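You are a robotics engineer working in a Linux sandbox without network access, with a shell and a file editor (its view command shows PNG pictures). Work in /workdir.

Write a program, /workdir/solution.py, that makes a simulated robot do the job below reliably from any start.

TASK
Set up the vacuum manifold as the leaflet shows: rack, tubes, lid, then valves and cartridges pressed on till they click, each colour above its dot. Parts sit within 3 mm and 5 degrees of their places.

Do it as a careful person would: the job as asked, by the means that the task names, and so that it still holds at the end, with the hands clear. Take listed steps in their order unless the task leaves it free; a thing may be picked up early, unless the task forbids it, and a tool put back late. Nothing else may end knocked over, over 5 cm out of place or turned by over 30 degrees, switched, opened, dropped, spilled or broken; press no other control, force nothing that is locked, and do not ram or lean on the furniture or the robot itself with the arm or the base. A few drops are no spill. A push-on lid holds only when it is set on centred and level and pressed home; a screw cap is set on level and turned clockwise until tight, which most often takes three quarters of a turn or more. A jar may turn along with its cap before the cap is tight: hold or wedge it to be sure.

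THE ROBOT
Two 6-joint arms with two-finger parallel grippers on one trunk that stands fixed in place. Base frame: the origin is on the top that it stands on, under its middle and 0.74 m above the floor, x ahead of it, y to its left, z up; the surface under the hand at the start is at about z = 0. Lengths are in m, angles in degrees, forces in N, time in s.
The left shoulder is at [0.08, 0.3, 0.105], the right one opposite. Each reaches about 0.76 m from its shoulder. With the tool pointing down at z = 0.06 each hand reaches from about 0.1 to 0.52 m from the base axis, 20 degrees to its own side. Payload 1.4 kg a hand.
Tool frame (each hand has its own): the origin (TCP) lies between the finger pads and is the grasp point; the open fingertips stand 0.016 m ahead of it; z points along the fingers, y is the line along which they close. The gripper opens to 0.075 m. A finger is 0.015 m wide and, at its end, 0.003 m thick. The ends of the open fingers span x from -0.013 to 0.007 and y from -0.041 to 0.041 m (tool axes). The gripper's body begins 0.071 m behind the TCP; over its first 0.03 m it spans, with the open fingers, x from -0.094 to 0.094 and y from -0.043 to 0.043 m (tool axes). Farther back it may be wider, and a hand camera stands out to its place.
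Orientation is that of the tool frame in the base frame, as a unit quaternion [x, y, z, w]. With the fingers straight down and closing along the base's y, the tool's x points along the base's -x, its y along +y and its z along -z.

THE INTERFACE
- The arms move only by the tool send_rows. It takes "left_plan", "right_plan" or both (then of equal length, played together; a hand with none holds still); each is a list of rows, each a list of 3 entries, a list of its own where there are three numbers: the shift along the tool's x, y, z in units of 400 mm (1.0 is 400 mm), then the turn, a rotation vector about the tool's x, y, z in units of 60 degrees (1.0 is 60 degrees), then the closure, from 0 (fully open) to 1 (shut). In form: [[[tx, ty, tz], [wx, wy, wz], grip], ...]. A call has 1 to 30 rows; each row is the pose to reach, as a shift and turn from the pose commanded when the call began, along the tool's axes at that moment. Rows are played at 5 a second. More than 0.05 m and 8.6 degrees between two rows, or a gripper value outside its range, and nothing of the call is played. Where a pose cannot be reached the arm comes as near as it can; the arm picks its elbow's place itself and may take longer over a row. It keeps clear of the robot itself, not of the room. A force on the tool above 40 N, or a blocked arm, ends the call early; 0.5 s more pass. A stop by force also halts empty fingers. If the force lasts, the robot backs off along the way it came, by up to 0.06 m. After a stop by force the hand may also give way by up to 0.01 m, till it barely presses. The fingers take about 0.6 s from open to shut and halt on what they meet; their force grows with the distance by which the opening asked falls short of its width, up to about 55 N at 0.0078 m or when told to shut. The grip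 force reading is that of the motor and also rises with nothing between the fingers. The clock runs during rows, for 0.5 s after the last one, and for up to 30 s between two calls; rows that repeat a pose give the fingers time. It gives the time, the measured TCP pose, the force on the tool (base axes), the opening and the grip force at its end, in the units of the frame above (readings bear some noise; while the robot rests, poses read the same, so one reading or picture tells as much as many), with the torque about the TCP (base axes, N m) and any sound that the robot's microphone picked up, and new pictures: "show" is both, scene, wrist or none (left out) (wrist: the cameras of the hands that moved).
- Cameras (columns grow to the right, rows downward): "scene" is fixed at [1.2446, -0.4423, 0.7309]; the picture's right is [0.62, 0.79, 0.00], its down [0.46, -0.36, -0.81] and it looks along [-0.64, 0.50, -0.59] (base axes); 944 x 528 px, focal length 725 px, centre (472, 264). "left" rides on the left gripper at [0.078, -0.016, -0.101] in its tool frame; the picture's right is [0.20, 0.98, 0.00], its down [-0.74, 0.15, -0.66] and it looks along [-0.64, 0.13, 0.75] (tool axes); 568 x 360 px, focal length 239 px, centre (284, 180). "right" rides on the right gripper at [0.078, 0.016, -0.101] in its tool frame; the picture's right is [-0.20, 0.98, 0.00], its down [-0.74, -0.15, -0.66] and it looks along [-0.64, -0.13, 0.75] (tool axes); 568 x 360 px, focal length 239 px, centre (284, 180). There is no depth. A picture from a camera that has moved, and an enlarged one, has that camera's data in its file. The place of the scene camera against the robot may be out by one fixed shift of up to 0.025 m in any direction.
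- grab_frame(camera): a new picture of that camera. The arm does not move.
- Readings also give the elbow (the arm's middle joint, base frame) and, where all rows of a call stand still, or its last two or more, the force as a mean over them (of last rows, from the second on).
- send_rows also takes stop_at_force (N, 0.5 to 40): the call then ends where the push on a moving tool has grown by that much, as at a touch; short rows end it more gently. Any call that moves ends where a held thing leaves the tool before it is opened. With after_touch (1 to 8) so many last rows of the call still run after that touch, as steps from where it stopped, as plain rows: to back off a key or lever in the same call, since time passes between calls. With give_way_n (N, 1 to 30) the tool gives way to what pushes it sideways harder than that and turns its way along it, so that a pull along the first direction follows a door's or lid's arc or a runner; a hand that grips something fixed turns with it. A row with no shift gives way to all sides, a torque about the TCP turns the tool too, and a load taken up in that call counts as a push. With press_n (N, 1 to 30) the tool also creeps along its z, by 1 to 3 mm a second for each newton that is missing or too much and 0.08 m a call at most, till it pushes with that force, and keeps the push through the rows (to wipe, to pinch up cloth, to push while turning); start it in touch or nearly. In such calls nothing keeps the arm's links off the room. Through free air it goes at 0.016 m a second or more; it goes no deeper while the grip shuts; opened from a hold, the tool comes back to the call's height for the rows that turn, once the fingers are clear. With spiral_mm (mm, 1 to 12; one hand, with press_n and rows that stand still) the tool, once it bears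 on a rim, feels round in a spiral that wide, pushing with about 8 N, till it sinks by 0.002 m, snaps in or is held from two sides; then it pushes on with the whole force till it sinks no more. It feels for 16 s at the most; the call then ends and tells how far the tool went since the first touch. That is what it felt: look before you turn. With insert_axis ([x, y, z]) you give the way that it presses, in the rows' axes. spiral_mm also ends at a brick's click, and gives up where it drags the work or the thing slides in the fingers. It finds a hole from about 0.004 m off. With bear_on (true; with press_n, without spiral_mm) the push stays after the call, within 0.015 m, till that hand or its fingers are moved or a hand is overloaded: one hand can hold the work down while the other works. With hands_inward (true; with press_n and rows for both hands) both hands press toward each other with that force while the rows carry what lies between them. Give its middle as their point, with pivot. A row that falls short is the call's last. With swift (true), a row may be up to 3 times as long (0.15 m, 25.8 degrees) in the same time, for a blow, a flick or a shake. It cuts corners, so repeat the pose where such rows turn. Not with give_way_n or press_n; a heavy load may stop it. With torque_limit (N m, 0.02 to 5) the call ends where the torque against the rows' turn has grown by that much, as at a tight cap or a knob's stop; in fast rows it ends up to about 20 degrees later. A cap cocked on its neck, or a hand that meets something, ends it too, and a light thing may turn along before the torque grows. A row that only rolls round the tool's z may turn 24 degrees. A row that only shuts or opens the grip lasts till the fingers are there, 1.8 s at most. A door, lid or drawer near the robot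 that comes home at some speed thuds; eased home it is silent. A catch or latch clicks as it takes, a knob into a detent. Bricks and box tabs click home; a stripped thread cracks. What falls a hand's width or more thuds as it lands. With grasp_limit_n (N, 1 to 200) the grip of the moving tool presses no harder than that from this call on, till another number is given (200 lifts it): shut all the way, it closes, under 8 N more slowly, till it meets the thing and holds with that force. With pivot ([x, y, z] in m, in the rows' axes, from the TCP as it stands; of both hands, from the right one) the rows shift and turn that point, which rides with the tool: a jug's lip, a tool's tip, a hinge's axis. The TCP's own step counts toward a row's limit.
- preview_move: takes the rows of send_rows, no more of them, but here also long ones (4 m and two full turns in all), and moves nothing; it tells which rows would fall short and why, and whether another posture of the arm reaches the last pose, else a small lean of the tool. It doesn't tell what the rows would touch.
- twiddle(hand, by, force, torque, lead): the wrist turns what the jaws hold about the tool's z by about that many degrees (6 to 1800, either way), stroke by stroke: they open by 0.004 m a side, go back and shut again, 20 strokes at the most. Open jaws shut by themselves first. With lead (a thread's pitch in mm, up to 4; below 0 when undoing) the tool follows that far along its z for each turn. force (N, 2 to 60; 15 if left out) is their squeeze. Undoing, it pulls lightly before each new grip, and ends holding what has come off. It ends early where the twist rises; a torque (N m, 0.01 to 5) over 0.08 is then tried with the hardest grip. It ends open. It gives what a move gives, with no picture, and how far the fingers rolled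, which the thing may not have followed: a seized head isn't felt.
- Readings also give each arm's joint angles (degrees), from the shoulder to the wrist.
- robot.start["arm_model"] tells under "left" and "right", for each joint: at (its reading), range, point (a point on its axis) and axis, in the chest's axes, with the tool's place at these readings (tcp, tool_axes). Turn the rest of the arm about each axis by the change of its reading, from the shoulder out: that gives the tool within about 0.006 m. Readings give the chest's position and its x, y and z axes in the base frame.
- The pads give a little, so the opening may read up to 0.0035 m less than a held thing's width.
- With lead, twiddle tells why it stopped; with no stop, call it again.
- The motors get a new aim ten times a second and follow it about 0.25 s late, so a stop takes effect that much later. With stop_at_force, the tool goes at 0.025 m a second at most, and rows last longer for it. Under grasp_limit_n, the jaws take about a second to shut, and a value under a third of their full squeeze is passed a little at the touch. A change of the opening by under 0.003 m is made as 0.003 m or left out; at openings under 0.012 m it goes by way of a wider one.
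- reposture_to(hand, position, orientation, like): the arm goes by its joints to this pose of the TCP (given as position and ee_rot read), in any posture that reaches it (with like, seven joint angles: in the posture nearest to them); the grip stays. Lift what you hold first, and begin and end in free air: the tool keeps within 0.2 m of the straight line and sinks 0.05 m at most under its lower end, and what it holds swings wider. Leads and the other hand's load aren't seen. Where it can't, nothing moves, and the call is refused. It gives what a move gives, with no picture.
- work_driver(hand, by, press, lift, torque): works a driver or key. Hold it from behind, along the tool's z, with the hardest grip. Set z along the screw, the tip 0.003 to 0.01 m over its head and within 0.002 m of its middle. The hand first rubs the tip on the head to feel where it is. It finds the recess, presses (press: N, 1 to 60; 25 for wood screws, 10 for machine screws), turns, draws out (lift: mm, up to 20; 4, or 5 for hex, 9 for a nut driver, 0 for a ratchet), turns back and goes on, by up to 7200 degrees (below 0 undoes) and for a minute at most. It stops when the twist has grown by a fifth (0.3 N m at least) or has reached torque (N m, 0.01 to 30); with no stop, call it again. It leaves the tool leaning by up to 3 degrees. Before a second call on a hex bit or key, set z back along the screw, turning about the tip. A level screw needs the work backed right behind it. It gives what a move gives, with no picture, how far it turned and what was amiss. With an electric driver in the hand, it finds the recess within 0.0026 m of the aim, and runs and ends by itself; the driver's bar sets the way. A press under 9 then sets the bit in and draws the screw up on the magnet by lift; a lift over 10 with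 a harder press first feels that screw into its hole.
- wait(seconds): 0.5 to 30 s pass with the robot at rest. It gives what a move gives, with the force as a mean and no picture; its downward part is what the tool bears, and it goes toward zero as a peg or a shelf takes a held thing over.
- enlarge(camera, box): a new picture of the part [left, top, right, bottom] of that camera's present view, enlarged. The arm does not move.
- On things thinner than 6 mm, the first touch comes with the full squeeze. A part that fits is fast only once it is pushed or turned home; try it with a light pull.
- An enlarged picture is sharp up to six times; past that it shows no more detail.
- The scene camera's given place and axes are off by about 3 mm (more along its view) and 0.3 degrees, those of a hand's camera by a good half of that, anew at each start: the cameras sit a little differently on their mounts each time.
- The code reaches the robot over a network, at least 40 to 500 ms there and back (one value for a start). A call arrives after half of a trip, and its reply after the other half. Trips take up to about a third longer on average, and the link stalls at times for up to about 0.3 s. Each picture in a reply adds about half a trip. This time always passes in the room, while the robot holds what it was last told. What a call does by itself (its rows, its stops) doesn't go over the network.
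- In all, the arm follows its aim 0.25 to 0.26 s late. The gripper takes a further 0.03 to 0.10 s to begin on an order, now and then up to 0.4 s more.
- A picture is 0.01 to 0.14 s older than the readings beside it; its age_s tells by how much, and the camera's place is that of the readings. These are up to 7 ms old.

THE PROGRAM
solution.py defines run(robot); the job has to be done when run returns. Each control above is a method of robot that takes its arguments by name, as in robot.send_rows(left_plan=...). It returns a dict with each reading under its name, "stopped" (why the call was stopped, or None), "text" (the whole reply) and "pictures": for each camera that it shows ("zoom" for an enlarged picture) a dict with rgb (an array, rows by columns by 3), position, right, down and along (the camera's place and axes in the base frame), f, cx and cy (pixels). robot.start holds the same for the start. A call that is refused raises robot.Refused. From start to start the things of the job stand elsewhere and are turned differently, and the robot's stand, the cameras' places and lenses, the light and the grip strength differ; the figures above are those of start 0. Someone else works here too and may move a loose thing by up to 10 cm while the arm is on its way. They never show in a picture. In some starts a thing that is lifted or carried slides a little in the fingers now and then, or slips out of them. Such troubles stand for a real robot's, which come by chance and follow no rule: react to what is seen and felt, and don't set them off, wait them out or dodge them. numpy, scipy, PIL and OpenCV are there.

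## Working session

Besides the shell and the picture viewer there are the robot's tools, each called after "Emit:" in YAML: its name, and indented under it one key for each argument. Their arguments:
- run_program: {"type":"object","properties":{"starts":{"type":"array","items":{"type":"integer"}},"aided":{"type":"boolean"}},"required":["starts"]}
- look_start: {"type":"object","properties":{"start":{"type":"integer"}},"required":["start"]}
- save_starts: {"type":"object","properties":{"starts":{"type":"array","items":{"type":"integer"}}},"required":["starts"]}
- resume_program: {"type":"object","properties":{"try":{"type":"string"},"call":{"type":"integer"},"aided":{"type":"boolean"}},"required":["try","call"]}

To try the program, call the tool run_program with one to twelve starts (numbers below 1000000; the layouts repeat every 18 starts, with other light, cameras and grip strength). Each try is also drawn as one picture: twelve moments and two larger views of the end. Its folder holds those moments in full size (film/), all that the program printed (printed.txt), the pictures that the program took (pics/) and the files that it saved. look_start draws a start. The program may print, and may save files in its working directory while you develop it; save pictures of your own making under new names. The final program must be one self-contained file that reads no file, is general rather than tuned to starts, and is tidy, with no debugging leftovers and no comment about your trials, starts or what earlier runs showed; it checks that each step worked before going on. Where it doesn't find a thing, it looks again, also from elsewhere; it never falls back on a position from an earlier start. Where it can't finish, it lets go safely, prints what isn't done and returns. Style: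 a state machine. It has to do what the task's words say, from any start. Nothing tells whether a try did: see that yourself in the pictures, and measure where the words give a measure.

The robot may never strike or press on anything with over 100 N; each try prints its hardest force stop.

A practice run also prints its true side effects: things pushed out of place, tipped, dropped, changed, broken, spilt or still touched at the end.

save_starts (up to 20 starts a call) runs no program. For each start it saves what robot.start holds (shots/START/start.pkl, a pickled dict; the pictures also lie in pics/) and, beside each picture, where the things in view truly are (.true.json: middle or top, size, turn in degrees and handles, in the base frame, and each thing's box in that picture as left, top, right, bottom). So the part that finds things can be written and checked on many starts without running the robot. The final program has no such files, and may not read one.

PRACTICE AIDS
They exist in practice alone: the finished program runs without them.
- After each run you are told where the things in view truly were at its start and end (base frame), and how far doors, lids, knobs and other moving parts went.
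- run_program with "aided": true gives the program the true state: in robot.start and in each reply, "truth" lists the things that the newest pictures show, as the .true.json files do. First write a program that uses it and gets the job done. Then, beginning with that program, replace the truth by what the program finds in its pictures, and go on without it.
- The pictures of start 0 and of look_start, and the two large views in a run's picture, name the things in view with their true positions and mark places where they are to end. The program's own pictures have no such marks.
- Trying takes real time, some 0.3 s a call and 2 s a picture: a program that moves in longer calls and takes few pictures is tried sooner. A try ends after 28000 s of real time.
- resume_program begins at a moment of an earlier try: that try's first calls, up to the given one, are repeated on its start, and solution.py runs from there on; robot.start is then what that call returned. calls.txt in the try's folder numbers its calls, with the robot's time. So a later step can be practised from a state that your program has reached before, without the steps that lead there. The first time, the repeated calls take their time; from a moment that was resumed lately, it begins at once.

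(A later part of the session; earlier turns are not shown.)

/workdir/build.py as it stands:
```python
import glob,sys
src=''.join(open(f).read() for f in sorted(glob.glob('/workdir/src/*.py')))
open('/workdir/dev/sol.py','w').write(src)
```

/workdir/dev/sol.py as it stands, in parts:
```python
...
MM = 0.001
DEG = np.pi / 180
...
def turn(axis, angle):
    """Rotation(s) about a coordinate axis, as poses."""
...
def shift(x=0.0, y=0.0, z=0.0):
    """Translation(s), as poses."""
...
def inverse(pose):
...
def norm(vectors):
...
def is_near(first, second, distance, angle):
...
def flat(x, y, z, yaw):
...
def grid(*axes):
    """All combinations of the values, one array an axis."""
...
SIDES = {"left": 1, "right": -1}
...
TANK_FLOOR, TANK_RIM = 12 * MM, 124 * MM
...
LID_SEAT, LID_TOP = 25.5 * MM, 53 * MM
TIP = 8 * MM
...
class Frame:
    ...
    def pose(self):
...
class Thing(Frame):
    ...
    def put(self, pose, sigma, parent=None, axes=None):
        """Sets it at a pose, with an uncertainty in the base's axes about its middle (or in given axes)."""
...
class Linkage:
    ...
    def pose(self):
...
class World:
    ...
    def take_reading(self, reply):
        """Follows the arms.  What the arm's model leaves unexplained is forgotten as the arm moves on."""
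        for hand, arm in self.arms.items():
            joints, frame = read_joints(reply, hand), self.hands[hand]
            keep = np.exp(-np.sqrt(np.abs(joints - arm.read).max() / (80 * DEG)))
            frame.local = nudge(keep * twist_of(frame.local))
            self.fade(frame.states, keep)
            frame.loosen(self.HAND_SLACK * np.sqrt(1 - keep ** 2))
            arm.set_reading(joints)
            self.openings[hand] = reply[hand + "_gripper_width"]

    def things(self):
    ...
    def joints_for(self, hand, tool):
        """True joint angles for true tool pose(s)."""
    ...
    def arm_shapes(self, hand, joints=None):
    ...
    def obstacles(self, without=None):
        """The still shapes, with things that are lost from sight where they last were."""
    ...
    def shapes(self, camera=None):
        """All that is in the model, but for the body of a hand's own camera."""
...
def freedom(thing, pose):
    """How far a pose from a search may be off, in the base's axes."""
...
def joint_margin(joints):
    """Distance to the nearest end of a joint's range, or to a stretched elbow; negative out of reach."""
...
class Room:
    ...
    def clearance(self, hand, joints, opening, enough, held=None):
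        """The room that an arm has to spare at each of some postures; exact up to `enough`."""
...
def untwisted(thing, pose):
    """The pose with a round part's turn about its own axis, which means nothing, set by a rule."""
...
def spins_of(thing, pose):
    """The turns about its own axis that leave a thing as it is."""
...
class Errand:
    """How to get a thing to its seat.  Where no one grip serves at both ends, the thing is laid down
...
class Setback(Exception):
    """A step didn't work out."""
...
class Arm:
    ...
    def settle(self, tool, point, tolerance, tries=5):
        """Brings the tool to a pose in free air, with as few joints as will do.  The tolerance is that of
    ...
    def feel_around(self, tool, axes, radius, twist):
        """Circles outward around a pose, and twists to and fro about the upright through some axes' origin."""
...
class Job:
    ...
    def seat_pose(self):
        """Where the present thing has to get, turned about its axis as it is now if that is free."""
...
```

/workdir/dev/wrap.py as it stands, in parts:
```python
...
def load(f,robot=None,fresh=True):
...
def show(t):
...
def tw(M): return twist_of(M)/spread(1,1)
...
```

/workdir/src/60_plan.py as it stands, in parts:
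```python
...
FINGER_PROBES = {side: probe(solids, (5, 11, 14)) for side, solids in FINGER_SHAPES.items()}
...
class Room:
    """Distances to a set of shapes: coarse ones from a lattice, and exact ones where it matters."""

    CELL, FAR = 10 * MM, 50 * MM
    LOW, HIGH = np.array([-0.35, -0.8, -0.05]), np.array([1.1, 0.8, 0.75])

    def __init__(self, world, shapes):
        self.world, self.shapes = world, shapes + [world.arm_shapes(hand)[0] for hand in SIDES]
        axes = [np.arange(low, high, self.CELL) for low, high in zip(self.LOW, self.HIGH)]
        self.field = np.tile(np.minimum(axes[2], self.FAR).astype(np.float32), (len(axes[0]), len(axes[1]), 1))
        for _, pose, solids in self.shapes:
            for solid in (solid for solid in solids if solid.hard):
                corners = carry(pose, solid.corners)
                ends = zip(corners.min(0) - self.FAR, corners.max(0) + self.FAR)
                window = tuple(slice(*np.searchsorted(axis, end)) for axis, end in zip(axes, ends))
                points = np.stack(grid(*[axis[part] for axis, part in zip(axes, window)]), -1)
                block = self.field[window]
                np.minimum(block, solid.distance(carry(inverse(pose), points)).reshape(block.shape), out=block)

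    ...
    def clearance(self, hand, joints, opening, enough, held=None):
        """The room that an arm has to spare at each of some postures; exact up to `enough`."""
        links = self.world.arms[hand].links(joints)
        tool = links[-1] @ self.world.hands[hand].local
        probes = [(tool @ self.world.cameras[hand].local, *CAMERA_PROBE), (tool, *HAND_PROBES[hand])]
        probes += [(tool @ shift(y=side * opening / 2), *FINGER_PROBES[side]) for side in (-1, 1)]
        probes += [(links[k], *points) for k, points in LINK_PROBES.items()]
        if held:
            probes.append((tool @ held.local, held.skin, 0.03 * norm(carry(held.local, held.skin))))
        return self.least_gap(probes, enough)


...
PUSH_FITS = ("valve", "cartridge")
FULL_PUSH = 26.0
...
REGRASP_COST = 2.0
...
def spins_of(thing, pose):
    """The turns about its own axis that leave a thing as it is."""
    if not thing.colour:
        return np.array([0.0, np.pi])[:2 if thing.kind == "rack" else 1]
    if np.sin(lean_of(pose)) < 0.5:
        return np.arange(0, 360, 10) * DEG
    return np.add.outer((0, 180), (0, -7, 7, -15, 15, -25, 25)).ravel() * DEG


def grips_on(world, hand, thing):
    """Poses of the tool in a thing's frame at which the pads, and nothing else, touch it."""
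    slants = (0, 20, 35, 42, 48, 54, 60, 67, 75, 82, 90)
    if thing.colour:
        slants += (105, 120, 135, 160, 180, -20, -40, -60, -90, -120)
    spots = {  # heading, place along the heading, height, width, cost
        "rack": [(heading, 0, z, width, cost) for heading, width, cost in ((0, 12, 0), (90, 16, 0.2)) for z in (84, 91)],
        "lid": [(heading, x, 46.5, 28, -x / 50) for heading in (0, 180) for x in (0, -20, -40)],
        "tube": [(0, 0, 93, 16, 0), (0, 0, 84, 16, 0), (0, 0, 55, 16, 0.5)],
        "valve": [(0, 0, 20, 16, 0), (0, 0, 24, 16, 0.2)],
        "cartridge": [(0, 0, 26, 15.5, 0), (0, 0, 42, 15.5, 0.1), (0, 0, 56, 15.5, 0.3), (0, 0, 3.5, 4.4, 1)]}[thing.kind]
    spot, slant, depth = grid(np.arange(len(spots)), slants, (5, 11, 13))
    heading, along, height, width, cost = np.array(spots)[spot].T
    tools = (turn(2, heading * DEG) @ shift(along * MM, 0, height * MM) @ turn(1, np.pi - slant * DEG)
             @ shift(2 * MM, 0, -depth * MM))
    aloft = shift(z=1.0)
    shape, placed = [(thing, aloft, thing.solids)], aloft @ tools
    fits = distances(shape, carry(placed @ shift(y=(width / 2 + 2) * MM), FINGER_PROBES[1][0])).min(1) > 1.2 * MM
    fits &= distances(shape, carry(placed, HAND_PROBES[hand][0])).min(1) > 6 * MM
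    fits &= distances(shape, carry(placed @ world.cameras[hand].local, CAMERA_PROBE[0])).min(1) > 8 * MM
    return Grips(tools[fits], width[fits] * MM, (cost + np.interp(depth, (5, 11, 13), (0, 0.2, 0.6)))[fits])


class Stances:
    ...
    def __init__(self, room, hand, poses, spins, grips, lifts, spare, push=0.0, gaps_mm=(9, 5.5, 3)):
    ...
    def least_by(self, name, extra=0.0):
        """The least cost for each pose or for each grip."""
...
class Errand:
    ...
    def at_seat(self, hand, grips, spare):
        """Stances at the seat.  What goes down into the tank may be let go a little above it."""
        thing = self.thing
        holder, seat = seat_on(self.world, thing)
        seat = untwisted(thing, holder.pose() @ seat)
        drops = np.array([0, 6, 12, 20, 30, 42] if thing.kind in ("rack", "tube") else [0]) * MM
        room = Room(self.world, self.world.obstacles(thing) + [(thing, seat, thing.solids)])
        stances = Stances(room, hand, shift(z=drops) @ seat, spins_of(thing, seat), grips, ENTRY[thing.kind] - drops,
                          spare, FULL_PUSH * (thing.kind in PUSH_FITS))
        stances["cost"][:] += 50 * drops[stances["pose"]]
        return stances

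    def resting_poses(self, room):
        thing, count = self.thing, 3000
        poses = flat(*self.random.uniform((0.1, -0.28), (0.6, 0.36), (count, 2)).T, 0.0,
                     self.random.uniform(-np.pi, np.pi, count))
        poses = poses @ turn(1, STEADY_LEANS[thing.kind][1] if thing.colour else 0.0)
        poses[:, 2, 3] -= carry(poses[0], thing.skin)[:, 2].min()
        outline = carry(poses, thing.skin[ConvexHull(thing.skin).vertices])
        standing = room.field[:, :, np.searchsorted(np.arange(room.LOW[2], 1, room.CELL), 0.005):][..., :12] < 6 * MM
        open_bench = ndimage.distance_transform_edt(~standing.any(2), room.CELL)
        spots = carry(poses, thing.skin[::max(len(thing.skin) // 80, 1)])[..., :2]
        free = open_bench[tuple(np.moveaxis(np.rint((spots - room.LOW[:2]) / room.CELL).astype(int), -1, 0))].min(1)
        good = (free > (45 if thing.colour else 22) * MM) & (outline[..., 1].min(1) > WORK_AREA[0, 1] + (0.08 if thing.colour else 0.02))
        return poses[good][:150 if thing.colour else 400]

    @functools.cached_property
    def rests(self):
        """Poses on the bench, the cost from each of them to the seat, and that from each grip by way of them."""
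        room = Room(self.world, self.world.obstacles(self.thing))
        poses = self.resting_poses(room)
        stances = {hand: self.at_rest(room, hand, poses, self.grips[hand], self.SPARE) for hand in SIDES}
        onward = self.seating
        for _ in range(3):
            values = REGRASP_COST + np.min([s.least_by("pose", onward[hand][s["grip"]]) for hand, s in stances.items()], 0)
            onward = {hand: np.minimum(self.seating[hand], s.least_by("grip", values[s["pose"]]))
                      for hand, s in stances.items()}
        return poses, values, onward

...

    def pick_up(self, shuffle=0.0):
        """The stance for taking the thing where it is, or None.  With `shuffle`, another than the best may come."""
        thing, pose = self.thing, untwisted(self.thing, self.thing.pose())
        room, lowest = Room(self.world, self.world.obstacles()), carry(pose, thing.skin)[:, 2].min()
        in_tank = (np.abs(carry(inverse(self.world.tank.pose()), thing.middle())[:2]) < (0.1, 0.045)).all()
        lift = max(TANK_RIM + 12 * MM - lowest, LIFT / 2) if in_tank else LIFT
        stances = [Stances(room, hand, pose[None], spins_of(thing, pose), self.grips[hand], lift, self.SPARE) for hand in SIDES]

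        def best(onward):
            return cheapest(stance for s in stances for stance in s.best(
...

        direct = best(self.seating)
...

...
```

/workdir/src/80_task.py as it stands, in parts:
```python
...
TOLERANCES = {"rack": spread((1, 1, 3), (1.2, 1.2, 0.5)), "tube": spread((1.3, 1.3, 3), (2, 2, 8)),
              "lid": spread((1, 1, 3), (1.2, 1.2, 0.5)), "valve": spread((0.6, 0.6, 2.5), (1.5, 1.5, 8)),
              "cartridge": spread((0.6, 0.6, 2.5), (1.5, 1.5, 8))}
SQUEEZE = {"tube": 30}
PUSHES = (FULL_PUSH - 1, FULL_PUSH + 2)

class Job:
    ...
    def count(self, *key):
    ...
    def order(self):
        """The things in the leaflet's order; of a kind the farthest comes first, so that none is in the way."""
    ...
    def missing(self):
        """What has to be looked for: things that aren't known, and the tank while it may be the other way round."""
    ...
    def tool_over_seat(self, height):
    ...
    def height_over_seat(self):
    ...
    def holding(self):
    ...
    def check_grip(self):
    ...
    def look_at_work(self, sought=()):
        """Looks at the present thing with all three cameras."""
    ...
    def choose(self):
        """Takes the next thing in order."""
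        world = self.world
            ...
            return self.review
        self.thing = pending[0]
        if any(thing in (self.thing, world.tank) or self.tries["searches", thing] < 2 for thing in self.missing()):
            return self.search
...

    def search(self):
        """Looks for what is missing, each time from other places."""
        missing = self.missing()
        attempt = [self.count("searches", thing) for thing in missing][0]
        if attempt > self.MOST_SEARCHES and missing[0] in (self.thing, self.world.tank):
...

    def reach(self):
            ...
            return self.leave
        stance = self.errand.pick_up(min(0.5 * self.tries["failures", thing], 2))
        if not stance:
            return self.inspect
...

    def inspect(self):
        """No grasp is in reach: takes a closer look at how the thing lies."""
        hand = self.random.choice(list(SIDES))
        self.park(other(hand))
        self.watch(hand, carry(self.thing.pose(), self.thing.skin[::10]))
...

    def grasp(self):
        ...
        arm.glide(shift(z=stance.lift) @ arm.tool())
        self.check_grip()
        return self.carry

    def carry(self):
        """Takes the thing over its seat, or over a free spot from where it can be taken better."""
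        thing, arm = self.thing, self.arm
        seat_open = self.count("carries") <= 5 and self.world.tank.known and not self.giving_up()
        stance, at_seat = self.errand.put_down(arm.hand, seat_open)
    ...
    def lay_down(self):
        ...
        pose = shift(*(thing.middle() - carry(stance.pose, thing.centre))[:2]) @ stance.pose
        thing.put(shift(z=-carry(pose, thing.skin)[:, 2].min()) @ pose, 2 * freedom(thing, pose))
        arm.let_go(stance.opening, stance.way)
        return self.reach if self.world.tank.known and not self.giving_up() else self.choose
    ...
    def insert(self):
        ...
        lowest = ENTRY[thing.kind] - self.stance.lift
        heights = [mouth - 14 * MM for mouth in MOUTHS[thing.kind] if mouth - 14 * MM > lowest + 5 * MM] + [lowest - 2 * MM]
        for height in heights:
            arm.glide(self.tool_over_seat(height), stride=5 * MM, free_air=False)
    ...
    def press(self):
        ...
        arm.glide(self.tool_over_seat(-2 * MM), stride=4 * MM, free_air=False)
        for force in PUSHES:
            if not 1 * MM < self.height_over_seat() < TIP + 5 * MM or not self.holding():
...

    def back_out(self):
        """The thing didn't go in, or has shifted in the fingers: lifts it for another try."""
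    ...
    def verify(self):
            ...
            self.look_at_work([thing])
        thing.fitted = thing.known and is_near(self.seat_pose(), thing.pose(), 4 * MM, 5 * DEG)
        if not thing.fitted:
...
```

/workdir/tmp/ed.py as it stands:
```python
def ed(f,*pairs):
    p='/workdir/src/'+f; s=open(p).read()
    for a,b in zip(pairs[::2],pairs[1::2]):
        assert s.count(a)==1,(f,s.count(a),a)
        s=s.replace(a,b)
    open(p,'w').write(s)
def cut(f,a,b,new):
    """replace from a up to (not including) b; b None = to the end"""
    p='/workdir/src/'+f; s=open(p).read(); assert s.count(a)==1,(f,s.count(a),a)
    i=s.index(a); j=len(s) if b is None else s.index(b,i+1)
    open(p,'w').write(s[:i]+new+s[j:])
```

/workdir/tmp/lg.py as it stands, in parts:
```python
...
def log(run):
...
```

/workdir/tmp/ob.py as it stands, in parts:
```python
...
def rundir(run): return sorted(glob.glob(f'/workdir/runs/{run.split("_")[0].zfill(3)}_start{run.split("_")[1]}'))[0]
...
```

```bash
cd /workdir/tmp && cat > fin.py <<'E'
import sys; from lg import *
def last_truth(run):
    T={}
    for e in log(run):
        for t in e['r'].get('truth') or []: T[t['name']]=t
    return T
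PX=dict(red=-66,yellow=-22,green=22,blue=66)
def offsets(T):
    k=T['manifold tank']; a=np.radians(k['yaw']); R=np.array([[np.cos(a),np.sin(a),0],[-np.sin(a),np.cos(a),0],[0,0,1]]); out={}
    for n,t in T.items():
        w=n.split(); p=R@(np.array(t['centre'])-np.array(k['centre'])*(1,1,0))*1000+(23,0,0)
        z={'rack':61,'tube':66.5,'lid':125,'valve':157.5,'cartridge':201}.get(w[-1])
        if z: out[n]=(p-(PX.get(w[0],0),0,z),t['tilt'],(t['yaw']-k['yaw']+90)%180-90)
    return out
if __name__=='__main__':
  for run in sys.argv[1:]:
    T=last_truth(run); O=offsets(T)
    print(run,T['manifold tank']['yaw'],' '.join('%s%s(%.1f,%.1f,%.1f t%s%s)'%(n[0],n.split()[-1][0].upper(),*p,t,' y%.1f'%y if n[-3:] in('ack','lid') else '') for n,(p,t,y) in O.items() if n.split()[-1] in('rack','tube','lid') or np.linalg.norm(p)>2 and np.linalg.norm(p)<20))
E
python3 fin.py 14_0 14_1 14_5 14_15 14_16 15_2 15_3 15_4 15_7 15_8 15_11; grep -h -B1 -E "RELEASE" ../runs/01[45]*/trace.txt | grep -A1 INSERT | grep RELEASE | sed 's/.*off//' | head -70 | paste - - - -
```

```text
14_0 178.0 cR(0.0,-0.8,0.0 t0 y-1.0) mL(0.0,-0.8,0.0 t0 y0.0) rT(0.9,0.9,0.5 t0) yT(-1.0,0.4,0.5 t0) gT(-1.0,-1.1,0.5 t0) bT(1.1,-1.5,0.5 t0)
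14_1 -6.0 cR(-0.1,-0.4,0.0 t0 y-1.0) mL(-0.1,-0.4,0.0 t0 y0.0) rT(0.4,0.7,0.5 t0) yT(0.7,0.4,0.5 t0) gT(1.0,0.0,0.5 t0) bT(0.3,-0.5,0.5 t0)
14_5 35.0 cR(0.8,-0.3,0.0 t0 y0.0) mL(0.8,-0.3,0.0 t0 y0.0) rT(1.3,0.3,0.5 t0) yT(2.0,-0.4,0.5 t0) gT(1.8,-0.6,0.5 t0) bT(0.3,-1.0,0.5 t0)
14_15 6.0 cR(-1.1,0.5,0.0 t0 y-1.0) mL(-0.1,0.4,0.0 t0 y0.0) rT(-1.3,1.5,0.5 t0) yT(-0.2,0.7,0.5 t0) gT(0.0,0.1,0.5 t0) bT(-1.8,-0.3,0.5 t0)
14_16 -6.0 cR(-0.1,-0.4,0.0 t0 y0.0) mL(-1.2,0.5,0.0 t0 y0.0) rT(0.6,-1.2,0.5 t0) yT(-0.3,0.3,0.5 t0) gT(0.0,-0.1,0.5 t0) bT(-0.7,-0.6,0.5 t0)
15_2 3.0 cR(-1.0,1.3,0.0 t0 y1.0) mL(0.9,-0.8,0.0 t0 y0.0) rT(-1.1,-0.3,0.5 t0) yT(-1.0,0.4,0.5 t0) gT(-0.9,1.1,0.5 t0) bT(-1.8,1.8,0.5 t0)
15_3 -2.0 cR(1.0,0.2,0.0 t0 y0.0) mL(1.0,-0.8,0.0 t0 y0.0) rT(0.9,0.9,0.5 t0) yT(1.0,0.5,0.5 t0) gT(1.0,0.0,0.5 t0) bT(0.0,-0.5,0.5 t0)
15_4 11.0 cR(-1.3,0.7,0.0 t0 y0.0) mL(-0.5,-0.5,0.0 t0 y0.0) rT(-0.4,1.1,0.5 t0) yT(-0.7,0.7,0.5 t0) gT(-1.9,0.6,0.5 t0) bT(-1.0,1.0,0.5 t0)
15_7 0.0 cR(0.0,1.0,0.0 t0 y0.0) mL(0.0,0.0,0.0 t0 y0.0) rT(0.0,1.0,0.5 t0) yT(0.0,1.0,0.5 t0) gT(0.0,1.0,0.5 t0) bT(0.0,1.0,0.5 t0)
15_8 110.0 cR(-1.1,-1.9,0.0 t0 y1.0) mL(-0.1,0.9,0.0 t0 y0.0) rT(-2.2,-1.9,0.5 t0) yT(-1.2,-1.3,0.5 t0) gT(-1.2,-0.3,0.5 t0) bT(-1.6,-0.2,0.5 t0) bC(0.4,2.3,0.0 t0)
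15_11 -100.0 cR(-1.5,0.8,0.0 t0 y0.0) mL(-338.3,-196.7,-94.0 t7 y-85.0) rT(-1.4,0.3,0.5 t0) yT(-0.7,0.1,0.5 t0) gT(-1.0,-0.3,0.5 t0) bT(-1.4,0.2,0.5 t0)
 [ 0.6 -1.1 34.3  0.  -0.6  0.1] 	 [-2.2  0.4 15.9  0.2  0.7 -0. ] 	 [ 1.1  0.1 10.5  0.1 -0.1  0. ] 	 [ 0.2 -0.2  2.6 -0.2 -0.3 -0. ] 
 [ 0.   0.7  4.9  0.2  0.  -0. ] 	 [-2.9 -0.9  5.8  0.4  1.3  0.3] 	 [-0.3 -1.8  0.7  0.2  0.1 -0.1] 	 [-0.3  2.8 12.2  0.1  0.1 -0. ] 
 [ 0.2  2.4  2.1 -0.  -0.2 -0. ] 	 [-1.1 -0.4  4.2 -0.  -0.3 -0. ] 	 [-0.3  1.9  3.8  0.   0.  -0. ] 	 [ 0.4 -0.6  1.7 -0.1 -0.2 -0.1] 
 [-0.6 -1.2 13.   0.1 -0.2 -0.1] 	 [ 0.5  0.5 44.4  0.2 -0.1  0. ] 	 [-0.7  2.4 13.7  0.1 -0.3 -0. ] 	 [ 0.3  0.4 19.4 -0.1 -0.1 -0. ] 
 [-0.5 -0.   4.9 -0.1  0.3  0. ] 	 [-1.4  0.6  0.9 -0.   0.   0. ] 	 [-0.4  0.2 12.1  0.   0.1 -0. ] 	 [-0.5  0.5 -0.3 -0.5 -0.3 -0.2] 
 [ 0.8 -2.2  3.4 -0.1 -0.6  0. ] 	 [-0.6  1.3 21.1  0.2 -0.   0. ] 	 [-1.8 -0.9  1.1 -0.1  0.1  0. ] 	 [-0.8 -0.6  0.9 -0.1  0.1  0. ] 
 [-1.4  0.2 10.7 -0.1 -0.1 -0. ] 	 [ 4.9  0.6  5.4  0.6 -1.6 -0.6] 	 [ 1.1  1.   6.5 -0.1 -0.1  0. ] 	 [ 1.1 -1.1 24.2  0.1 -0.6  0. ] 
 [ 1.6  1.   3.9 -0.1 -0.2 -0. ] 	 [-0.6 -0.5  1.1  0.  -0.1  0. ] 	 [-0.1  0.5  7.   0.   0.  -0. ] 	 [ 1.1 -0.8  0.5 -0.  -0.3 -0.1] 
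 [ 0.9 -0.4 19.4 -0.   0.2  0. ] 	 [ 0.2  0.2 11.7  0.  -0.   0. ] 	 [-0.5  0.2 19.1 -0.2 -0.1 -0. ] 	 [ 0.1  2.2 11.  -0.1 -0.2 -0. ] 
 [-0.9  2.6 11.1  0.5 -0.3  0. ] 	 [-1.3  2.6 12.1  0.1  0.1  0.1] 	 [ 0.8 -0.2 30.7 -0.3 -0.3 -0. ] 	 [-1.  -0.6  3.4 -0.2  0.2  0. ] 
 [-0.3  0.5  0.8  0.1 -0.   0. ] 	 [-1.1  2.8 10.8  0.2  0.1 -0. ] 	 [-0.6 -1.4  0.2 -0.2  0.3  0. ] 	 [-0.4 -1.4  4.8 -0.1 -0.1  0.1] 
 [-0.2  1.2 11.6  0.  -0.2  0. ] 	 [-1.4  0.5  0.1 -0.   0.4  0. ] 	 [-0.2  0.3 -0.6  0.  -0.1  0. ] 	 [-0.2  0.1  7.5 -0.3  0.   0. ] 
 [-0.2  0.8  2.9 -0.2 -0.5  0.1] 	 [-1.1 -0.9 11.6 -0.1 -0.2 -0. ] 	 [ 0.2 -0.  10.4  0.1 -0.2  0. ] 	 [-0.4 -0.6  5.8 -0.1  0.   0. ] 
 [-0.1  0.2  1.1 -0.1  0.   0. ] 	 [-0.7  1.9 11.9  0.1  0.1 -0. ] 	 [-0.3 -0.1  1.1  0.   0.3 -0. ] 	 [-0.2  0.5  1.8  0.2 -0.2  0. ] 
 [-0.5  0.5  3.9 -0.1  0.4  0. ] 	 [ 0.4  0.7  1.3  0.1  0.  -0. ] 	 [ 0.5 -0.6  2.3  0.2 -0.4  0. ] 	 [ 0.2  0.1  1.   0.3 -0.   0. ] 
 [ 0.8 -0.5  0.8 -0.1 -0.2  0. ] 	 [-0.9  0.3 12.6 -0.1  0.2  0. ] 	 [-1.9 -0.3  5.  -0.1  0.7  0. ] 	 [ 0.   0.  11.6  0.   0.1 -0. ] 
 [ 0.7 -0.4 10.5 -0.2  0.1  0. ] 	 [-0.8 -0.2 10.2 -0.1  0.1  0. ] 	 [-2.   0.2  1.4  0.   0.5  0.1] 	
```

```bash
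cd /workdir/tmp && cat > vo.py <<'E'
from ob import *
import re,collections
R=collections.defaultdict(list)
for run in sys.argv[1:]:
    d=rundir(run); lines=open(d+'/trace.txt').read()
    for n in re.findall(r'VERIFY.*\n(?:.*look.*\n|.*TEXT.*\n)+\[(\d+) \d+s\] CHOOSE',lines):
        job,nm=W.load(f'{d}/snap/s{n}.pkl',fresh=False); o=W.tw(inverse(job.seat_pose())@job.thing.pose()); R[job.thing.kind].append(np.r_[norm(o[:3]),norm(o[3:]),o[2]])
for k,v in R.items(): v=np.array(v); print(k,len(v),'dist',np.sort(v[:,0])[-5:],'ang',np.sort(v[:,1])[-4:],'z',v[:,2].min().round(1),v[:,2].mean().round(1),v[:,2].max().round(1))
E
python3 vo.py 14_0 14_1 14_5 14_15 14_16 15_2 15_3 15_4 15_7 15_8 15_11
```

```text
rack 11 dist [1.5 1.5 1.6 1.6 1.6] ang [0.2 0.3 0.4 0.4] z 0.0 0.5 1.0
tube 44 dist [0.6 0.6 0.6 0.8 0.8] ang [0.5 0.5 0.6 0.7] z -0.3 0.1 0.5
lid 10 dist [0.7 0.7 1.  1.1 1.4] ang [0.3 0.4 0.4 0.5] z -0.7 -0.2 0.2
valve 40 dist [0.9 0.9 0.9 1.  1.1] ang [0.5 0.6 0.7 0.8] z -1.1 -0.6 -0.1
cartridge 36 dist [0.9 0.9 0.9 0.9 0.9] ang [0.7 0.7 0.9 1.2] z -0.9 -0.5 0.0
```

```bash
cd /workdir/tmp && python3 - <<'E'
from ed import *
ed('60_plan.py',
'''    """Distances to a set of shapes: coarse ones from a lattice, and exact ones where it matters."""
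''','''    """Distances to a set of shapes: coarse ones from a lattice, and exact ones where it matters.
    With some leeway, the tapering ends of the fingers may brush against the shapes."""
''',
'''    def __init__(self, world, shapes):
        self.world, self.shapes = world, shapes + [world.arm_shapes(hand)[0] for hand in SIDES]
''','''    def __init__(self, world, shapes, leeway=0.0):
        self.world, self.leeway = world, leeway
        self.shapes = shapes + [world.arm_shapes(hand)[0] for hand in SIDES]
''',
'''        probes += [(tool @ shift(y=side * opening / 2), *FINGER_PROBES[side]) for side in (-1, 1)]
''','''        probes += [(tool @ shift(y=side * opening / 2), points, margins - np.minimum(self.leeway, np.abs(points[:, 1]) / 2))
                   for side, (points, margins) in FINGER_PROBES.items()]
''',
'(0, -7, 7, -15, 15, -25, 25)','(0, -5, 5, -10, 10, -16, 16, -25, 25)',
'''        "valve": [(0, 0, 20, 16, 0), (0, 0, 24, 16, 0.2)],''','''        "valve": [(0, 0, 20, 16, 0), (0, 0, 24, 16, 0.2), (0, 0, 1.2, 4.4, 2)],''',
'''        stances["cost"][:] += 50 * drops[stances["pose"]]
''','''        view_from_below = np.maximum(stances["tool"][:, 2, 2] + 0.5, 0) * (thing.kind in PUSH_FITS)
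        stances["cost"][:] += 50 * drops[stances["pose"]] + 1.2 * view_from_below
''',
'''    def resting_poses(self, room):
''','''    def resting_poses(self, room):
        """Free places on the bench.  The lid may also lie across the tank, where a hand can take it from low down."""
''',
'''        return poses[good][:150 if thing.colour else 400]
''','''        poses = poses[good][:150 if thing.colour else 400]
        if thing.kind == "lid" and self.world.tank.known:
            x, way, yaw = grid((-0.03, 0.0, 0.03), (-1, 1), np.arange(70, 111, 10) * DEG)
            poses = np.concatenate([poses, self.world.tank.pose() @ flat(x, 0.0, TANK_RIM - LID_SEAT, way * yaw)])
        return poses
''',
'''"""Poses on the bench, the cost''','''"""Resting poses, the cost''',
'''            values = REGRASP_COST + np.min([s.least_by("pose", onward[hand][s["grip"]]) for hand, s in stances.items()], 0)
''','''            values = np.min([s.least_by("pose", onward[hand][s["grip"]]) for hand, s in stances.items()], 0)
            values += REGRASP_COST + 12 * poses[:, 2, 3]
''',
'''    def pick_up(self, shuffle=0.0):''','''    def pick_up(self, shuffle=0.0, leeway=0.0):''',
'''Room(self.world, self.world.obstacles()), carry''','''Room(self.world, self.world.obstacles(), leeway), carry''')
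ed('80_task.py',
'PUSHES = (FULL_PUSH - 1, FULL_PUSH + 2)','PUSHES = FULL_PUSH + np.array([-1, 2, 5, 8, 11])',
'''        self.thing = pending[0]
''','''        self.thing = min((thing for thing in pending if thing.kind == pending[0].kind),
                         key=lambda thing: self.tries["inspections", thing] // 2 + self.tries["searches", thing] // 3)
''',
'''"""Takes the next thing in order."""''','''"""Takes the next thing in order; of a kind, one that is hard to see or to get at waits."""''',
'''        missing = self.missing()
        attempt =''','''        missing = sorted(self.missing(), key=lambda thing: thing not in (self.world.tank, self.thing))
        attempt =''',
'''        stance = self.errand.pick_up(min(0.5 * self.tries["failures", thing], 2))
''','''        stance = self.errand.pick_up(min(0.5 * self.tries["failures", thing], 2),
                                     min(self.tries["inspections", thing], 5) * MM)
''',
'''        thing.put(shift(z=-carry(pose, thing.skin)[:, 2].min()) @ pose, 2 * freedom(thing, pose))
''','''        gaps = carry(pose, thing.skin)[:, 2].min() - np.array([0, TANK_RIM - LID_SEAT])
        thing.put(shift(z=-np.abs(gaps).min()) @ pose, 2 * freedom(thing, pose))
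''',
'''is_near(self.seat_pose(), thing.pose(), 4 * MM, 5 * DEG)''','''is_near(self.seat_pose(), thing.pose(), 3 * MM, 5 * DEG)''',
''' + [lowest - 2 * MM]
''',''' + [lowest + 2 * MM]
''',
'''        self.check_grip()
        return self.release

    def press''','''        self.check_grip()
        if thing.kind == "rack":
            self.look_at_work()
        arm.settle(self.tool_over_seat(lowest + 2 * MM), thing.local[:3, 3], TOLERANCES[thing.kind], 3)
        return self.release

    def press''')
cut('80_task.py','        for force in PUSHES:','    def back_out','''        if not 1 * MM < self.height_over_seat() < TIP + 5 * MM:
            return self.back_out
        for push, force in enumerate(PUSHES):
            on_rim = self.height_over_seat() > TIP - 2.5 * MM
            if on_rim and push > 2 or not self.holding():
                break
            if on_rim and push:
                arm.feel_around(self.tool_over_seat(-6 * MM), self.thing.pose(), (1 + 2 * push) * MM, 0.0)
            arm.press(force)
            if arm.clicked:
                return self.release
        return self.back_out

''')
E
cd .. && python3 build.py && cd tmp && python3 p11.py 15_11:235 lid | tail -2;  python3 p11.py 15_7:563 "yellow cartridge" | tail -3; python3 p11.py 15_4:429 "green cartridge" | tail -3; cat plan.py; ls j*.pkl
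```

```text
1.0768985748291016 ('left', '(s60 h180 [11.  0. 50.])', np.float64(5.494927424478945), np.float64(0.046), array([ 15.3,   7. , 135.8, -19.6,  20. ,   5.1]))
94 94 {'left': np.int64(126), 'right': np.int64(126)}
left 1 keep 550 of 2196; left 1 keep 0 of 550; left 1 keep 0 of 0; left 1 keep 0 of 0; right 1 keep 499 of 2196; right 1 keep 0 of 499; right 1 keep 0 of 0; right 1 keep 0 of 0; 
1.8304378986358643 None
150 143 {'left': np.int64(76), 'right': np.int64(77)}
left 1 keep 438 of 2196; left 1 keep 0 of 438; left 1 keep 0 of 0; left 1 keep 0 of 0; right 1 keep 262 of 2196; right 1 keep 1 of 262; right 1 keep 1 of 1; right 1 keep 1 of 1; 
1.839749813079834 ('right', '(s90 h-0 [13. -0.  6.])', np.float64(15.902014854018201), np.float64(0.0104), array([ 47.8,  33.9,  85.4,  52.5, -14.3,  41.8]))
150 147 {'left': np.int64(71), 'right': np.int64(71)}
import sys; sys.path.insert(0,'/workdir/dev')
from util import *
PARK=np.array([25,-25,100,70,0,0])*DEG
def setq(w,h,q):
    a=w.arms[h]; a.set_reading(a.reading_for(q))
def slant(s):
    G=inverse(s.pose)@s.tool; return np.arctan2(-G[2,0],-G[2,2])/DEG
def go(w,h,tool,rnd):
    q=w.joints_for(h,tool) if tool.ndim==2 else tool
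    p=find_path(w,h,q,rnd); setq(w,h,q); return 'X' if p is None else str(len(p))
def sim(n,verbose):
    w=pickle.load(open(f'tmp/w{n}.pkl','rb')); rnd=np.random.default_rng(0)
    T=truthof(loadrun(f'006_start{n}'))
    for th in w.everything:
        if not th.known and th.name in T:
            t=T[th.name]; th.put(flat(*t['centre'],t['yaw']*DEG)@shift(*-mid(th)),spread(1,1))
    P={h:PARK*[s,1,1,1,s,s] for h,s in SIDES.items()}
    for h in SIDES: setq(w,h,P[h])
    far=sorted(COLOURS,key=lambda c:-norm(carry(w.tank.pose(),(PORT_X[c],0,0))))
    order=[w.rack]+[w.parts['tube',c] for c in far]+[w.lid]+[w.parts[k,c] for k in PUSH_FITS for c in far]
    out=[]; t0=time.time()
    for th in order:
        t1=time.time(); e=Errand(w,th,rnd); s=(th.colour[0]+th.kind[0].upper() if th.colour else th.kind)+':'
        for k in range(4):
            a=e.pick_up()
            if a is None: s+='NOPICK'; break
            h=a.hand; w.openings[h]=a.opening
            p=go(w,h,shift(*a.way)@a.tool,rnd); setq(w,h,w.joints_for(h,a.tool)); w.openings[h]=a.width-.0015
            th.put(a.pose,GRIPPED,w.hands[h]); setq(w,h,w.joints_for(h,shift(z=a.lift)@a.tool))
            b,seat=e.put_down(h)
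            if b is None: s+='NOPUT'; break
            p+=go(w,h,shift(z=b.lift)@b.tool,rnd); w.openings[h]=b.opening
            th.put(b.pose,GRIPPED); setq(w,h,w.joints_for(h,shift(*b.way)@b.tool)); p+=go(w,h,P[h],rnd)
            s+='%s%.0f(%.1f %s)'%(h[0].upper(),slant(a),a.cost,p)+('d%.0f'%((ENTRY[th.kind]-b.lift)/MM) if seat and ENTRY[th.kind]-b.lift>.001 else '')
            if verbose: print(th.name,h,'slant %.0f'%slant(a),(inverse(a.pose)@a.tool)[:3,3]*1000,w.joints_for(h,a.tool).__truediv__(DEG).round(),a.opening,(a.way*1000).round(),'->',(b.pose[:3,3]*1000).round(),(w.joints_for(h,b.tool)/DEG).round(),b.opening,'%.1f %.1f'%(a.cost,b.cost),'%.1fs'%(time.time()-t1))
            if seat: break
        hd,st=seat_on(w,th); th.put(hd.pose()@st,GRIPPED,hd); out.append(s)
        for h in SIDES: setq(w,h,P[h])
    print(n,n%18,'%.0fs'%(time.time()-t0),' '.join(out),flush=True)
if __name__=='__main__':
    for n in sys.argv[1:]: sim(int(n),len(sys.argv)==2)
j14_0.pkl
j14_1.pkl
j14_14.pkl
j14_15.pkl
j14_16.pkl
j14_5.pkl
```

```bash
cd /workdir/tmp && cat > p7.py <<'E'
from ob import *
run,n=sys.argv[1].split(':')
job,nm=W.load(rundir(run)+f'/snap/s{n}.pkl'); w=job.world; th=[t for t in w.everything if t.name==sys.argv[2]][0]
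print(W.tw(inverse(w.stand.pose())@th.pose()),[W.show(t) for t in w.things() if not t.fitted])
e=Errand(w,th,np.random.default_rng(0)); pose=untwisted(th,th.pose()); room=Room(w,w.obstacles())
def gs(G): return '(s%.0f %s)'%(np.arctan2(-G[2,0],-G[2,2])/DEG,(G[:3,3]*1000).round())
for h in SIDES:
    g=e.grips[h]; print([gs(G) for G,wd in zip(g.tools,g.widths) if wd<.006])
    k,sp=grid(np.arange(len(g.tools)),spins_of(th,pose)); T=pose@turn(2,sp)@g.tools[k]; q=w.joints_for(h,T); m=joint_margin(q); ok=np.flatnonzero(m>0)
    c=room.clearance(h,q[ok],g.widths[k[ok]]+.004,0.)
    for i in np.argsort(-c)[:4]: j=ok[i]; print(h,gs(g.tools[k[j]]),'spin %.0f margin %.0f gap %.1f'%(sp[j]/DEG,m[j]/DEG,c[i]*1000),(q[j]/DEG).round())
for lw in range(6):
    st=e.pick_up(0,lw*MM); print(lw,st and (st.hand,gs(inverse(st.pose)@st.tool),round(st.cost,1),st.opening,st.way*1000))
E
python3 p7.py 15_7:563 "yellow cartridge"
```

```text
[ -26.2   22.8   14.9 -123.6    2.4  128.8] ['stand@bench [202.6  20.   23.1] l0.1 y0.2', 'tank@bench [483.    1.2  62.4] l0.1 y0.1', 'leaflet@bench [810.2 226.9 130. ] l0.0 y-3.9', 'board@bench [462.1 241.3   4.1] l0.1 y0.2', 'red cartridge@bench [297.8 174.4   8.7] l86.4 y169.6', 'yellow cartridge@bench [139.4  44.   16.8] l87.6 y178.1']
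['(s135 [-8.  0. -7.])', '(s160 [-3.  0. -9.])', '(s-180 [ 2.  0. -8.])', '(s-180 [  2.   0. -10.])', '(s-90 [11.  0.  6.])', '(s-90 [13.  0.  6.])', '(s-120 [12.  0. -1.])']
left (s-90 [13.  0.  6.]) spin 190 margin 43 gap -3.7 [-55.   5. 124.  45.   9. -54.]
left (s-90 [13.  0.  6.]) spin 196 margin 46 gap -4.4 [-53.   1. 129.  39.  12. -52.]
left (s-90 [11.  0.  6.]) spin 190 margin 44 gap -4.5 [-55.   5. 124.  44.   9. -54.]
left (s-90 [13.  0.  6.]) spin 185 margin 38 gap -5.3 [-57.   9. 119.  50.   5. -55.]
['(s135 [-8.  0. -7.])', '(s160 [-3.  0. -9.])', '(s-180 [ 2.  0. -8.])', '(s-180 [  2.   0. -10.])', '(s-90 [11.  0.  6.])', '(s-90 [13.  0.  6.])', '(s-120 [12.  0. -1.])']
right (s-90 [13.  0.  6.]) spin 190 margin 14 gap -3.7 [65. 37. 80. 74.  1. 67.]
right (s-90 [13.  0.  6.]) spin 196 margin 6 gap -4.4 [66. 43. 71. 82.  3. 68.]
right (s-90 [11.  0.  6.]) spin 190 margin 15 gap -4.5 [65. 37. 80. 73.  1. 67.]
right (s-90 [13.  0.  6.]) spin 185 margin 21 gap -5.3 [64. 33. 87. 67. -1. 66.]
0 None
1 None
2 ('left', '(s-90 [13.  0.  5.])', np.float64(15.7), np.float64(0.0104), array([ 1.9,  7. , 44.4]))
3 ('left', '(s-90 [13.  0.  6.])', np.float64(9.2), np.float64(0.0104), array([ 2. , 11.1, 43.6]))
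4 ('left', '(s-90 [13.  0.  6.])', np.float64(9.0), np.float64(0.0104), array([ 2. , 11.1, 43.6]))
5 ('left', '(s-90 [13.  0.  6.])', np.float64(9.0), np.float64(0.0104), array([ 2. , 11.1, 43.6]))
```

```bash
cd /workdir/tmp && python3 - <<'E'
from ed import *
ed('80_task.py','min(self.tries["inspections", thing], 5) * MM','min(self.tries["inspections", thing], 3) * 1.5 * MM',
'''        hand = self.random.choice(list(SIDES))
''','''        hand = list(SIDES)[self.count("inspections", self.thing) % 2]
''')
E
cat > moved.py <<'E'
from lg import *
for run in sys.argv[1:]:
    last={}; L=log(run); pos={}
    for e in L:
        r=e['r']; prev=dict(pos)
        for h in('left','right'):
            if h+'_position' in r: pos[h]=np.array(r[h+'_position'])
        for t in r.get('truth') or []:
            c=np.array(t['centre']); n=t['name']
            if n in last and np.linalg.norm(c-last[n][0])>0.006 and min(np.linalg.norm(c-p) for p in pos.values())>0.062:
                print(run,last[n][1],'->',e['n'],n,last[n][0]*1000,c*1000,t['tilt'],(r.get('stopped') or '')[:70])
            last[n]=(c,e['n'])
E
python3 moved.py 14_0 14_1 14_5 14_14 14_15 14_16 15_2 15_3 15_4 15_7 15_8 15_11 | head -50; grep -h "Setback.*left the" ../runs/01[45]*/trace.txt | cut -c1-200
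```

```text
14_0 77 -> 78 collection rack [596.  37.  95.] [596.  37.  61.] 0 
14_0 291 -> 292 manifold lid [ 140. -147.   27.] [ 175. -193.   27.] 0 
14_1 109 -> 110 blue collection tube [633.  -6.  78.] [634.  -5.  67.] 0 
14_1 282 -> 283 blue flow valve [ 152. -156.    8.] [ 256. -186.   11.] 101 stopped in row 10 (right hand): the held thing left the tool; the comm
14_1 283 -> 284 blue flow valve [ 256. -186.   11.] [ 261. -189.    8.] 90 
14_14 59 -> 60 collection rack [551. 171. 108.] [567. 153.  57.] 0 stopped in row 5 (left hand): the held thing left the tool; the comman
14_14 95 -> 96 collection rack [608. -28.  74.] [609. -28.  61.] 0 
14_14 126 -> 127 blue extraction cartridge [675. -38. 125.] [675. -38.  68.] 21 
14_15 75 -> 76 collection rack [606.   1.  74.] [607.   1.  61.] 0 
14_15 109 -> 110 blue collection tube [671.   7.  86.] [671.   7.  67.] 0 
14_15 123 -> 124 green collection tube [368.  82.  58.] [367.  82. 109.] 1 
14_15 130 -> 131 green collection tube [636.   8. 123.] [629.   3. 123.] 4 
14_15 140 -> 141 green collection tube [633.   4. 130.] [627.   2. 105.] 0 
14_15 156 -> 157 yellow collection tube [212.  82.  58.] [211.  81. 109.] 0 
14_15 157 -> 158 yellow collection tube [211.  81. 109.] [411. 134. 219.] 19 
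14_15 174 -> 175 yellow collection tube [586.  -2. 127.] [584.  -2. 103.] 1 
14_15 211 -> 212 red collection tube [540.  -6.  78.] [539.  -6.  67.] 0 
14_16 375 -> 376 blue flow valve [ 389. -223.    8.] [ 351. -170.    8.] 90 
14_16 388 -> 388 folded blue scrub top [-239.  -76.   29.] [-242.  -67.    9.] 0 
14_16 388 -> 389 folded blue scrub top [-242.  -67.    9.] [-239.  -76.   29.] 0 
14_16 389 -> 389 folded blue scrub top [-239.  -76.   29.] [-242.  -67.    9.] 0 
14_16 389 -> 390 folded blue scrub top [-242.  -67.    9.] [-239.  -76.   29.] 0 
14_16 390 -> 390 folded blue scrub top [-239.  -76.   29.] [-242.  -67.    9.] 0 
14_16 390 -> 391 folded blue scrub top [-242.  -67.    9.] [-239.  -76.   29.] 0 
14_16 391 -> 391 folded blue scrub top [-239.  -76.   29.] [-242.  -67.    9.] 0 
14_16 391 -> 392 folded blue scrub top [-242.  -67.    9.] [-239.  -76.   29.] 0 
14_16 392 -> 392 folded blue scrub top [-239.  -76.   29.] [-242.  -67.    9.] 0 
14_16 392 -> 393 folded blue scrub top [-242.  -67.    9.] [-239.  -76.   29.] 0 
14_16 393 -> 393 folded blue scrub top [-239.  -76.   29.] [-242.  -67.    9.] 0 
14_16 393 -> 394 folded blue scrub top [-242.  -67.    9.] [-239.  -76.   29.] 0 
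14_16 394 -> 394 folded blue scrub top [-239.  -76.   29.] [-242.  -67.    9.] 0 
14_16 394 -> 395 folded blue scrub top [-242.  -67.    9.] [-239.  -76.   29.] 0 
14_16 395 -> 395 folded blue scrub top [-239.  -76.   29.] [-242.  -67.    9.] 0 
14_16 395 -> 396 folded blue scrub top [-242.  -67.    9.] [-239.  -76.   29.] 0 
14_16 396 -> 396 folded blue scrub top [-239.  -76.   29.] [-242.  -67.    9.] 0 
14_16 396 -> 397 folded blue scrub top [-242.  -67.    9.] [-239.  -76.   29.] 0 
14_16 397 -> 397 folded blue scrub top [-239.  -76.   29.] [-242.  -67.    9.] 0 
14_16 397 -> 398 folded blue scrub top [-242.  -67.    9.] [-239.  -76.   29.] 0 
14_16 398 -> 398 folded blue scrub top [-239.  -76.   29.] [-242.  -67.    9.] 0 
14_16 398 -> 399 folded blue scrub top [-242.  -67.    9.] [-239.  -76.   29.] 0 
14_16 399 -> 399 folded blue scrub top [-239.  -76.   29.] [-242.  -67.    9.] 0 
14_16 399 -> 400 folded blue scrub top [-242.  -67.    9.] [-239.  -76.   29.] 0 
14_16 400 -> 400 folded blue scrub top [-239.  -76.   29.] [-242.  -67.    9.] 0 
14_16 400 -> 401 folded blue scrub top [-242.  -67.    9.] [-239.  -76.   29.] 0 
14_16 401 -> 401 folded blue scrub top [-239.  -76.   29.] [-242.  -67.    9.] 0 
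14_16 401 -> 425 folded blue scrub top [-242.  -67.    9.] [-239.  -76.   29.] 0 
14_16 427 -> 427 folded blue scrub top [-239.  -76.   29.] [-242.  -67.    9.] 0 
14_16 427 -> 428 folded blue scrub top [-242.  -67.    9.] [-239.  -76.   29.] 0 
14_16 428 -> 428 folded blue scrub top [-239.  -76.   29.] [-242.  -67.    9.] 0 
14_16 428 -> 429 folded blue scrub top [-242.  -67.    9.] [-239.  -76.   29.] 0 
[283 561s] !! Setback: the right arm stopped in row 10 (right hand): the held thing left the tool; the commanded pose is now the measured one
[60 163s] !! Setback: the left arm stopped in row 5 (left hand): the held thing left the tool; the commanded pose is now the measured one
[223 493s] !! Setback: the left arm stopped in row 6 (left hand): the held thing left the tool; the commanded pose is now the measured one
[54 137s] !! Setback: the left arm stopped in row 10 (left hand): the held thing left the tool; the commanded pose is now the measured one
[428 892s] !! Setback: the left arm stopped in row 21 (left hand): the held thing left the tool; the commanded pose is now the measured one
```

```bash
cd /workdir/tmp && python3 moved.py 14_16 15_2 15_3 15_4 15_7 15_8 15_11 | grep -E "manifold|collection|valve|cartridge|board|stand|leaflet" | head -40; python3 - <<'E'
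from lg import *
for run,n,name in (('14_1',283,'blue flow valve'),('14_14',60,'collection rack')):
    pass
import glob,re
for d in sorted(glob.glob('/workdir/runs/01[45]_*')):
    run=d.split('/')[-1].replace('start',''); t=open(d+'/trace.txt').read()
    for n in re.findall(r'\[(\d+) \d+s\] !! Setback.*left the tool',t):
        n=int(n); L=log(run); print(run,n,'grasps before',len([m for m in re.findall(r'\[(\d+) \d+s\] GRASP',t) if int(m)<n]))
        for e in L[n-2:n+1]:
            h=[k for k in e['kw'] if k.endswith('plan')][0][:-5]; print('   ',e['n'],e['r']['time_s'],np.array(e['r'][h+'_position'])*1000,len(e['kw'][h+'_plan']),e['r'][h+'_gripper_width'],e['r'].get('heard'))
E
```

```text
14_16 375 -> 376 blue flow valve [ 389. -223.    8.] [ 351. -170.    8.] 90 
15_2 437 -> 438 yellow flow valve [ 346. -101.    8.] [ 351. -171.    8.] 90 
15_3 51 -> 52 collection rack [550. 172.  57.] [551. 171. 107.] 0 
15_3 52 -> 53 collection rack [551. 171. 107.] [613.  50. 187.] 1 
15_3 58 -> 59 collection rack [613.  50. 187.] [614.  46. 175.] 0 
15_3 60 -> 61 collection rack [612.  47. 174.] [615.  46. 183.] 1 
15_3 67 -> 68 collection rack [614.  49. 178.] [614.  49. 154.] 1 
15_3 68 -> 69 collection rack [614.  49. 154.] [615.  49.  67.] 0 
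15_3 70 -> 71 collection rack [615.  49.  67.] [616.  49.  61.] 0 
15_3 82 -> 83 blue collection tube [265.  82.  58.] [264.  82. 110.] 0 
15_3 83 -> 84 blue collection tube [264.  82. 110.] [453.  50. 233.] 2 
15_3 84 -> 85 blue collection tube [453.  50. 233.] [681.  45. 190.] 1 
15_3 89 -> 90 blue collection tube [681.  45. 190.] [681.  47. 118.] 1 
15_3 97 -> 98 blue collection tube [681.  47. 124.] [681.  47. 108.] 0 
15_3 98 -> 99 blue collection tube [681.  47. 108.] [681.  47.  80.] 0 
15_3 100 -> 101 blue collection tube [682.  48.  80.] [680.  47.  67.] 0 
15_3 115 -> 116 green collection tube [368.  82.  58.] [368.  82. 112.] 1 
15_3 116 -> 117 green collection tube [368.  82. 112.] [564.  61. 209.] 0 
15_3 117 -> 118 green collection tube [564.  61. 209.] [632.  47. 194.] 1 
15_3 118 -> 119 green collection tube [632.  47. 194.] [630.  47. 174.] 1 
15_3 122 -> 123 green collection tube [630.  47. 174.] [641.  48. 122.] 1 
15_3 124 -> 125 green collection tube [640.  49. 121.] [641.  48. 130.] 2 
15_3 132 -> 133 green collection tube [639.  49. 127.] [637.  50. 101.] 1 
15_3 133 -> 134 green collection tube [637.  50. 101.] [637.  49.  67.] 1 
15_3 148 -> 149 yellow collection tube [212.  82.  58.] [212.  83. 110.] 0 
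15_3 149 -> 150 yellow collection tube [212.  83. 110.] [417.  22. 218.] 2 
15_3 150 -> 151 yellow collection tube [417.  22. 218.] [589.  48. 190.] 0 
15_3 155 -> 156 yellow collection tube [589.  48. 190.] [593.  51. 117.] 1 
15_3 156 -> 157 yellow collection tube [593.  51. 117.] [596.  50. 124.] 0 
15_3 162 -> 163 yellow collection tube [594.  51. 125.] [592.  51. 105.] 0 
15_3 163 -> 164 yellow collection tube [592.  51. 105.] [594.  51.  67.] 0 
15_3 177 -> 178 red collection tube [316.  82.  58.] [315.  83. 109.] 0 
15_3 178 -> 179 red collection tube [315.  83. 109.] [477.  68. 204.] 1 
15_3 179 -> 180 red collection tube [477.  68. 204.] [548.  50. 190.] 0 
15_3 183 -> 184 red collection tube [548.  50. 190.] [549.  54. 121.] 1 
15_3 191 -> 192 red collection tube [550.  54. 128.] [549.  53. 107.] 0 
15_3 192 -> 193 red collection tube [549.  53. 107.] [549.  53.  75.] 1 
15_3 194 -> 195 red collection tube [549.  53.  74.] [549.  53.  67.] 0 
15_7 383 -> 384 manifold lid [447.   0. 125.] [446.   1. 133.] 5 
15_7 383 -> 384 green flow valve [469.   0. 158.] [471.   1. 164.] 5 
014_1 283 grasps before 8
    281 557.4 [ 151.2 -153.3   20.1] 9 0.0348 None
    282 558.6 [ 151.7 -153.    20.1] 2 0.0147 None
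    283 560.9 [ 151.6 -154.5   72. ] 10 0.0 None
014_14 60 grasps before 1
    58 158.0 [545.1 168.9 107. ] 2 0.0133 None
    59 160.7 [546.7 168.5 159.4] 10 0.0133 None
    60 163.2 [573.5 133.9 215.7] 28 0.0 None
014_15 223 grasps before 6
    221 490.1 [537.1 336.6  57.6] 9 0.046 None
    222 491.4 [537.1 336.6  57.6] 2 0.0278 None
    223 493.3 [543.  337.8 104.7] 10 0.0 None
015_11 54 grasps before 1
    52 132.6 [552.6 173.6  82.5] 5 0.0303 None
    53 133.9 [552.6 173.4  82.6] 2 0.0134 None
    54 136.6 [553.7 172.  138.9] 10 0.0 None
015_8 428 grasps before 13
    426 883.8 [263.8  26.9  55.6] 2 0.0142 None
    427 886.4 [264.5  28.6 108.2] 10 0.0142 None
    428 891.8 [ 219.7 -130.6  106. ] 30 0.0 thud
```

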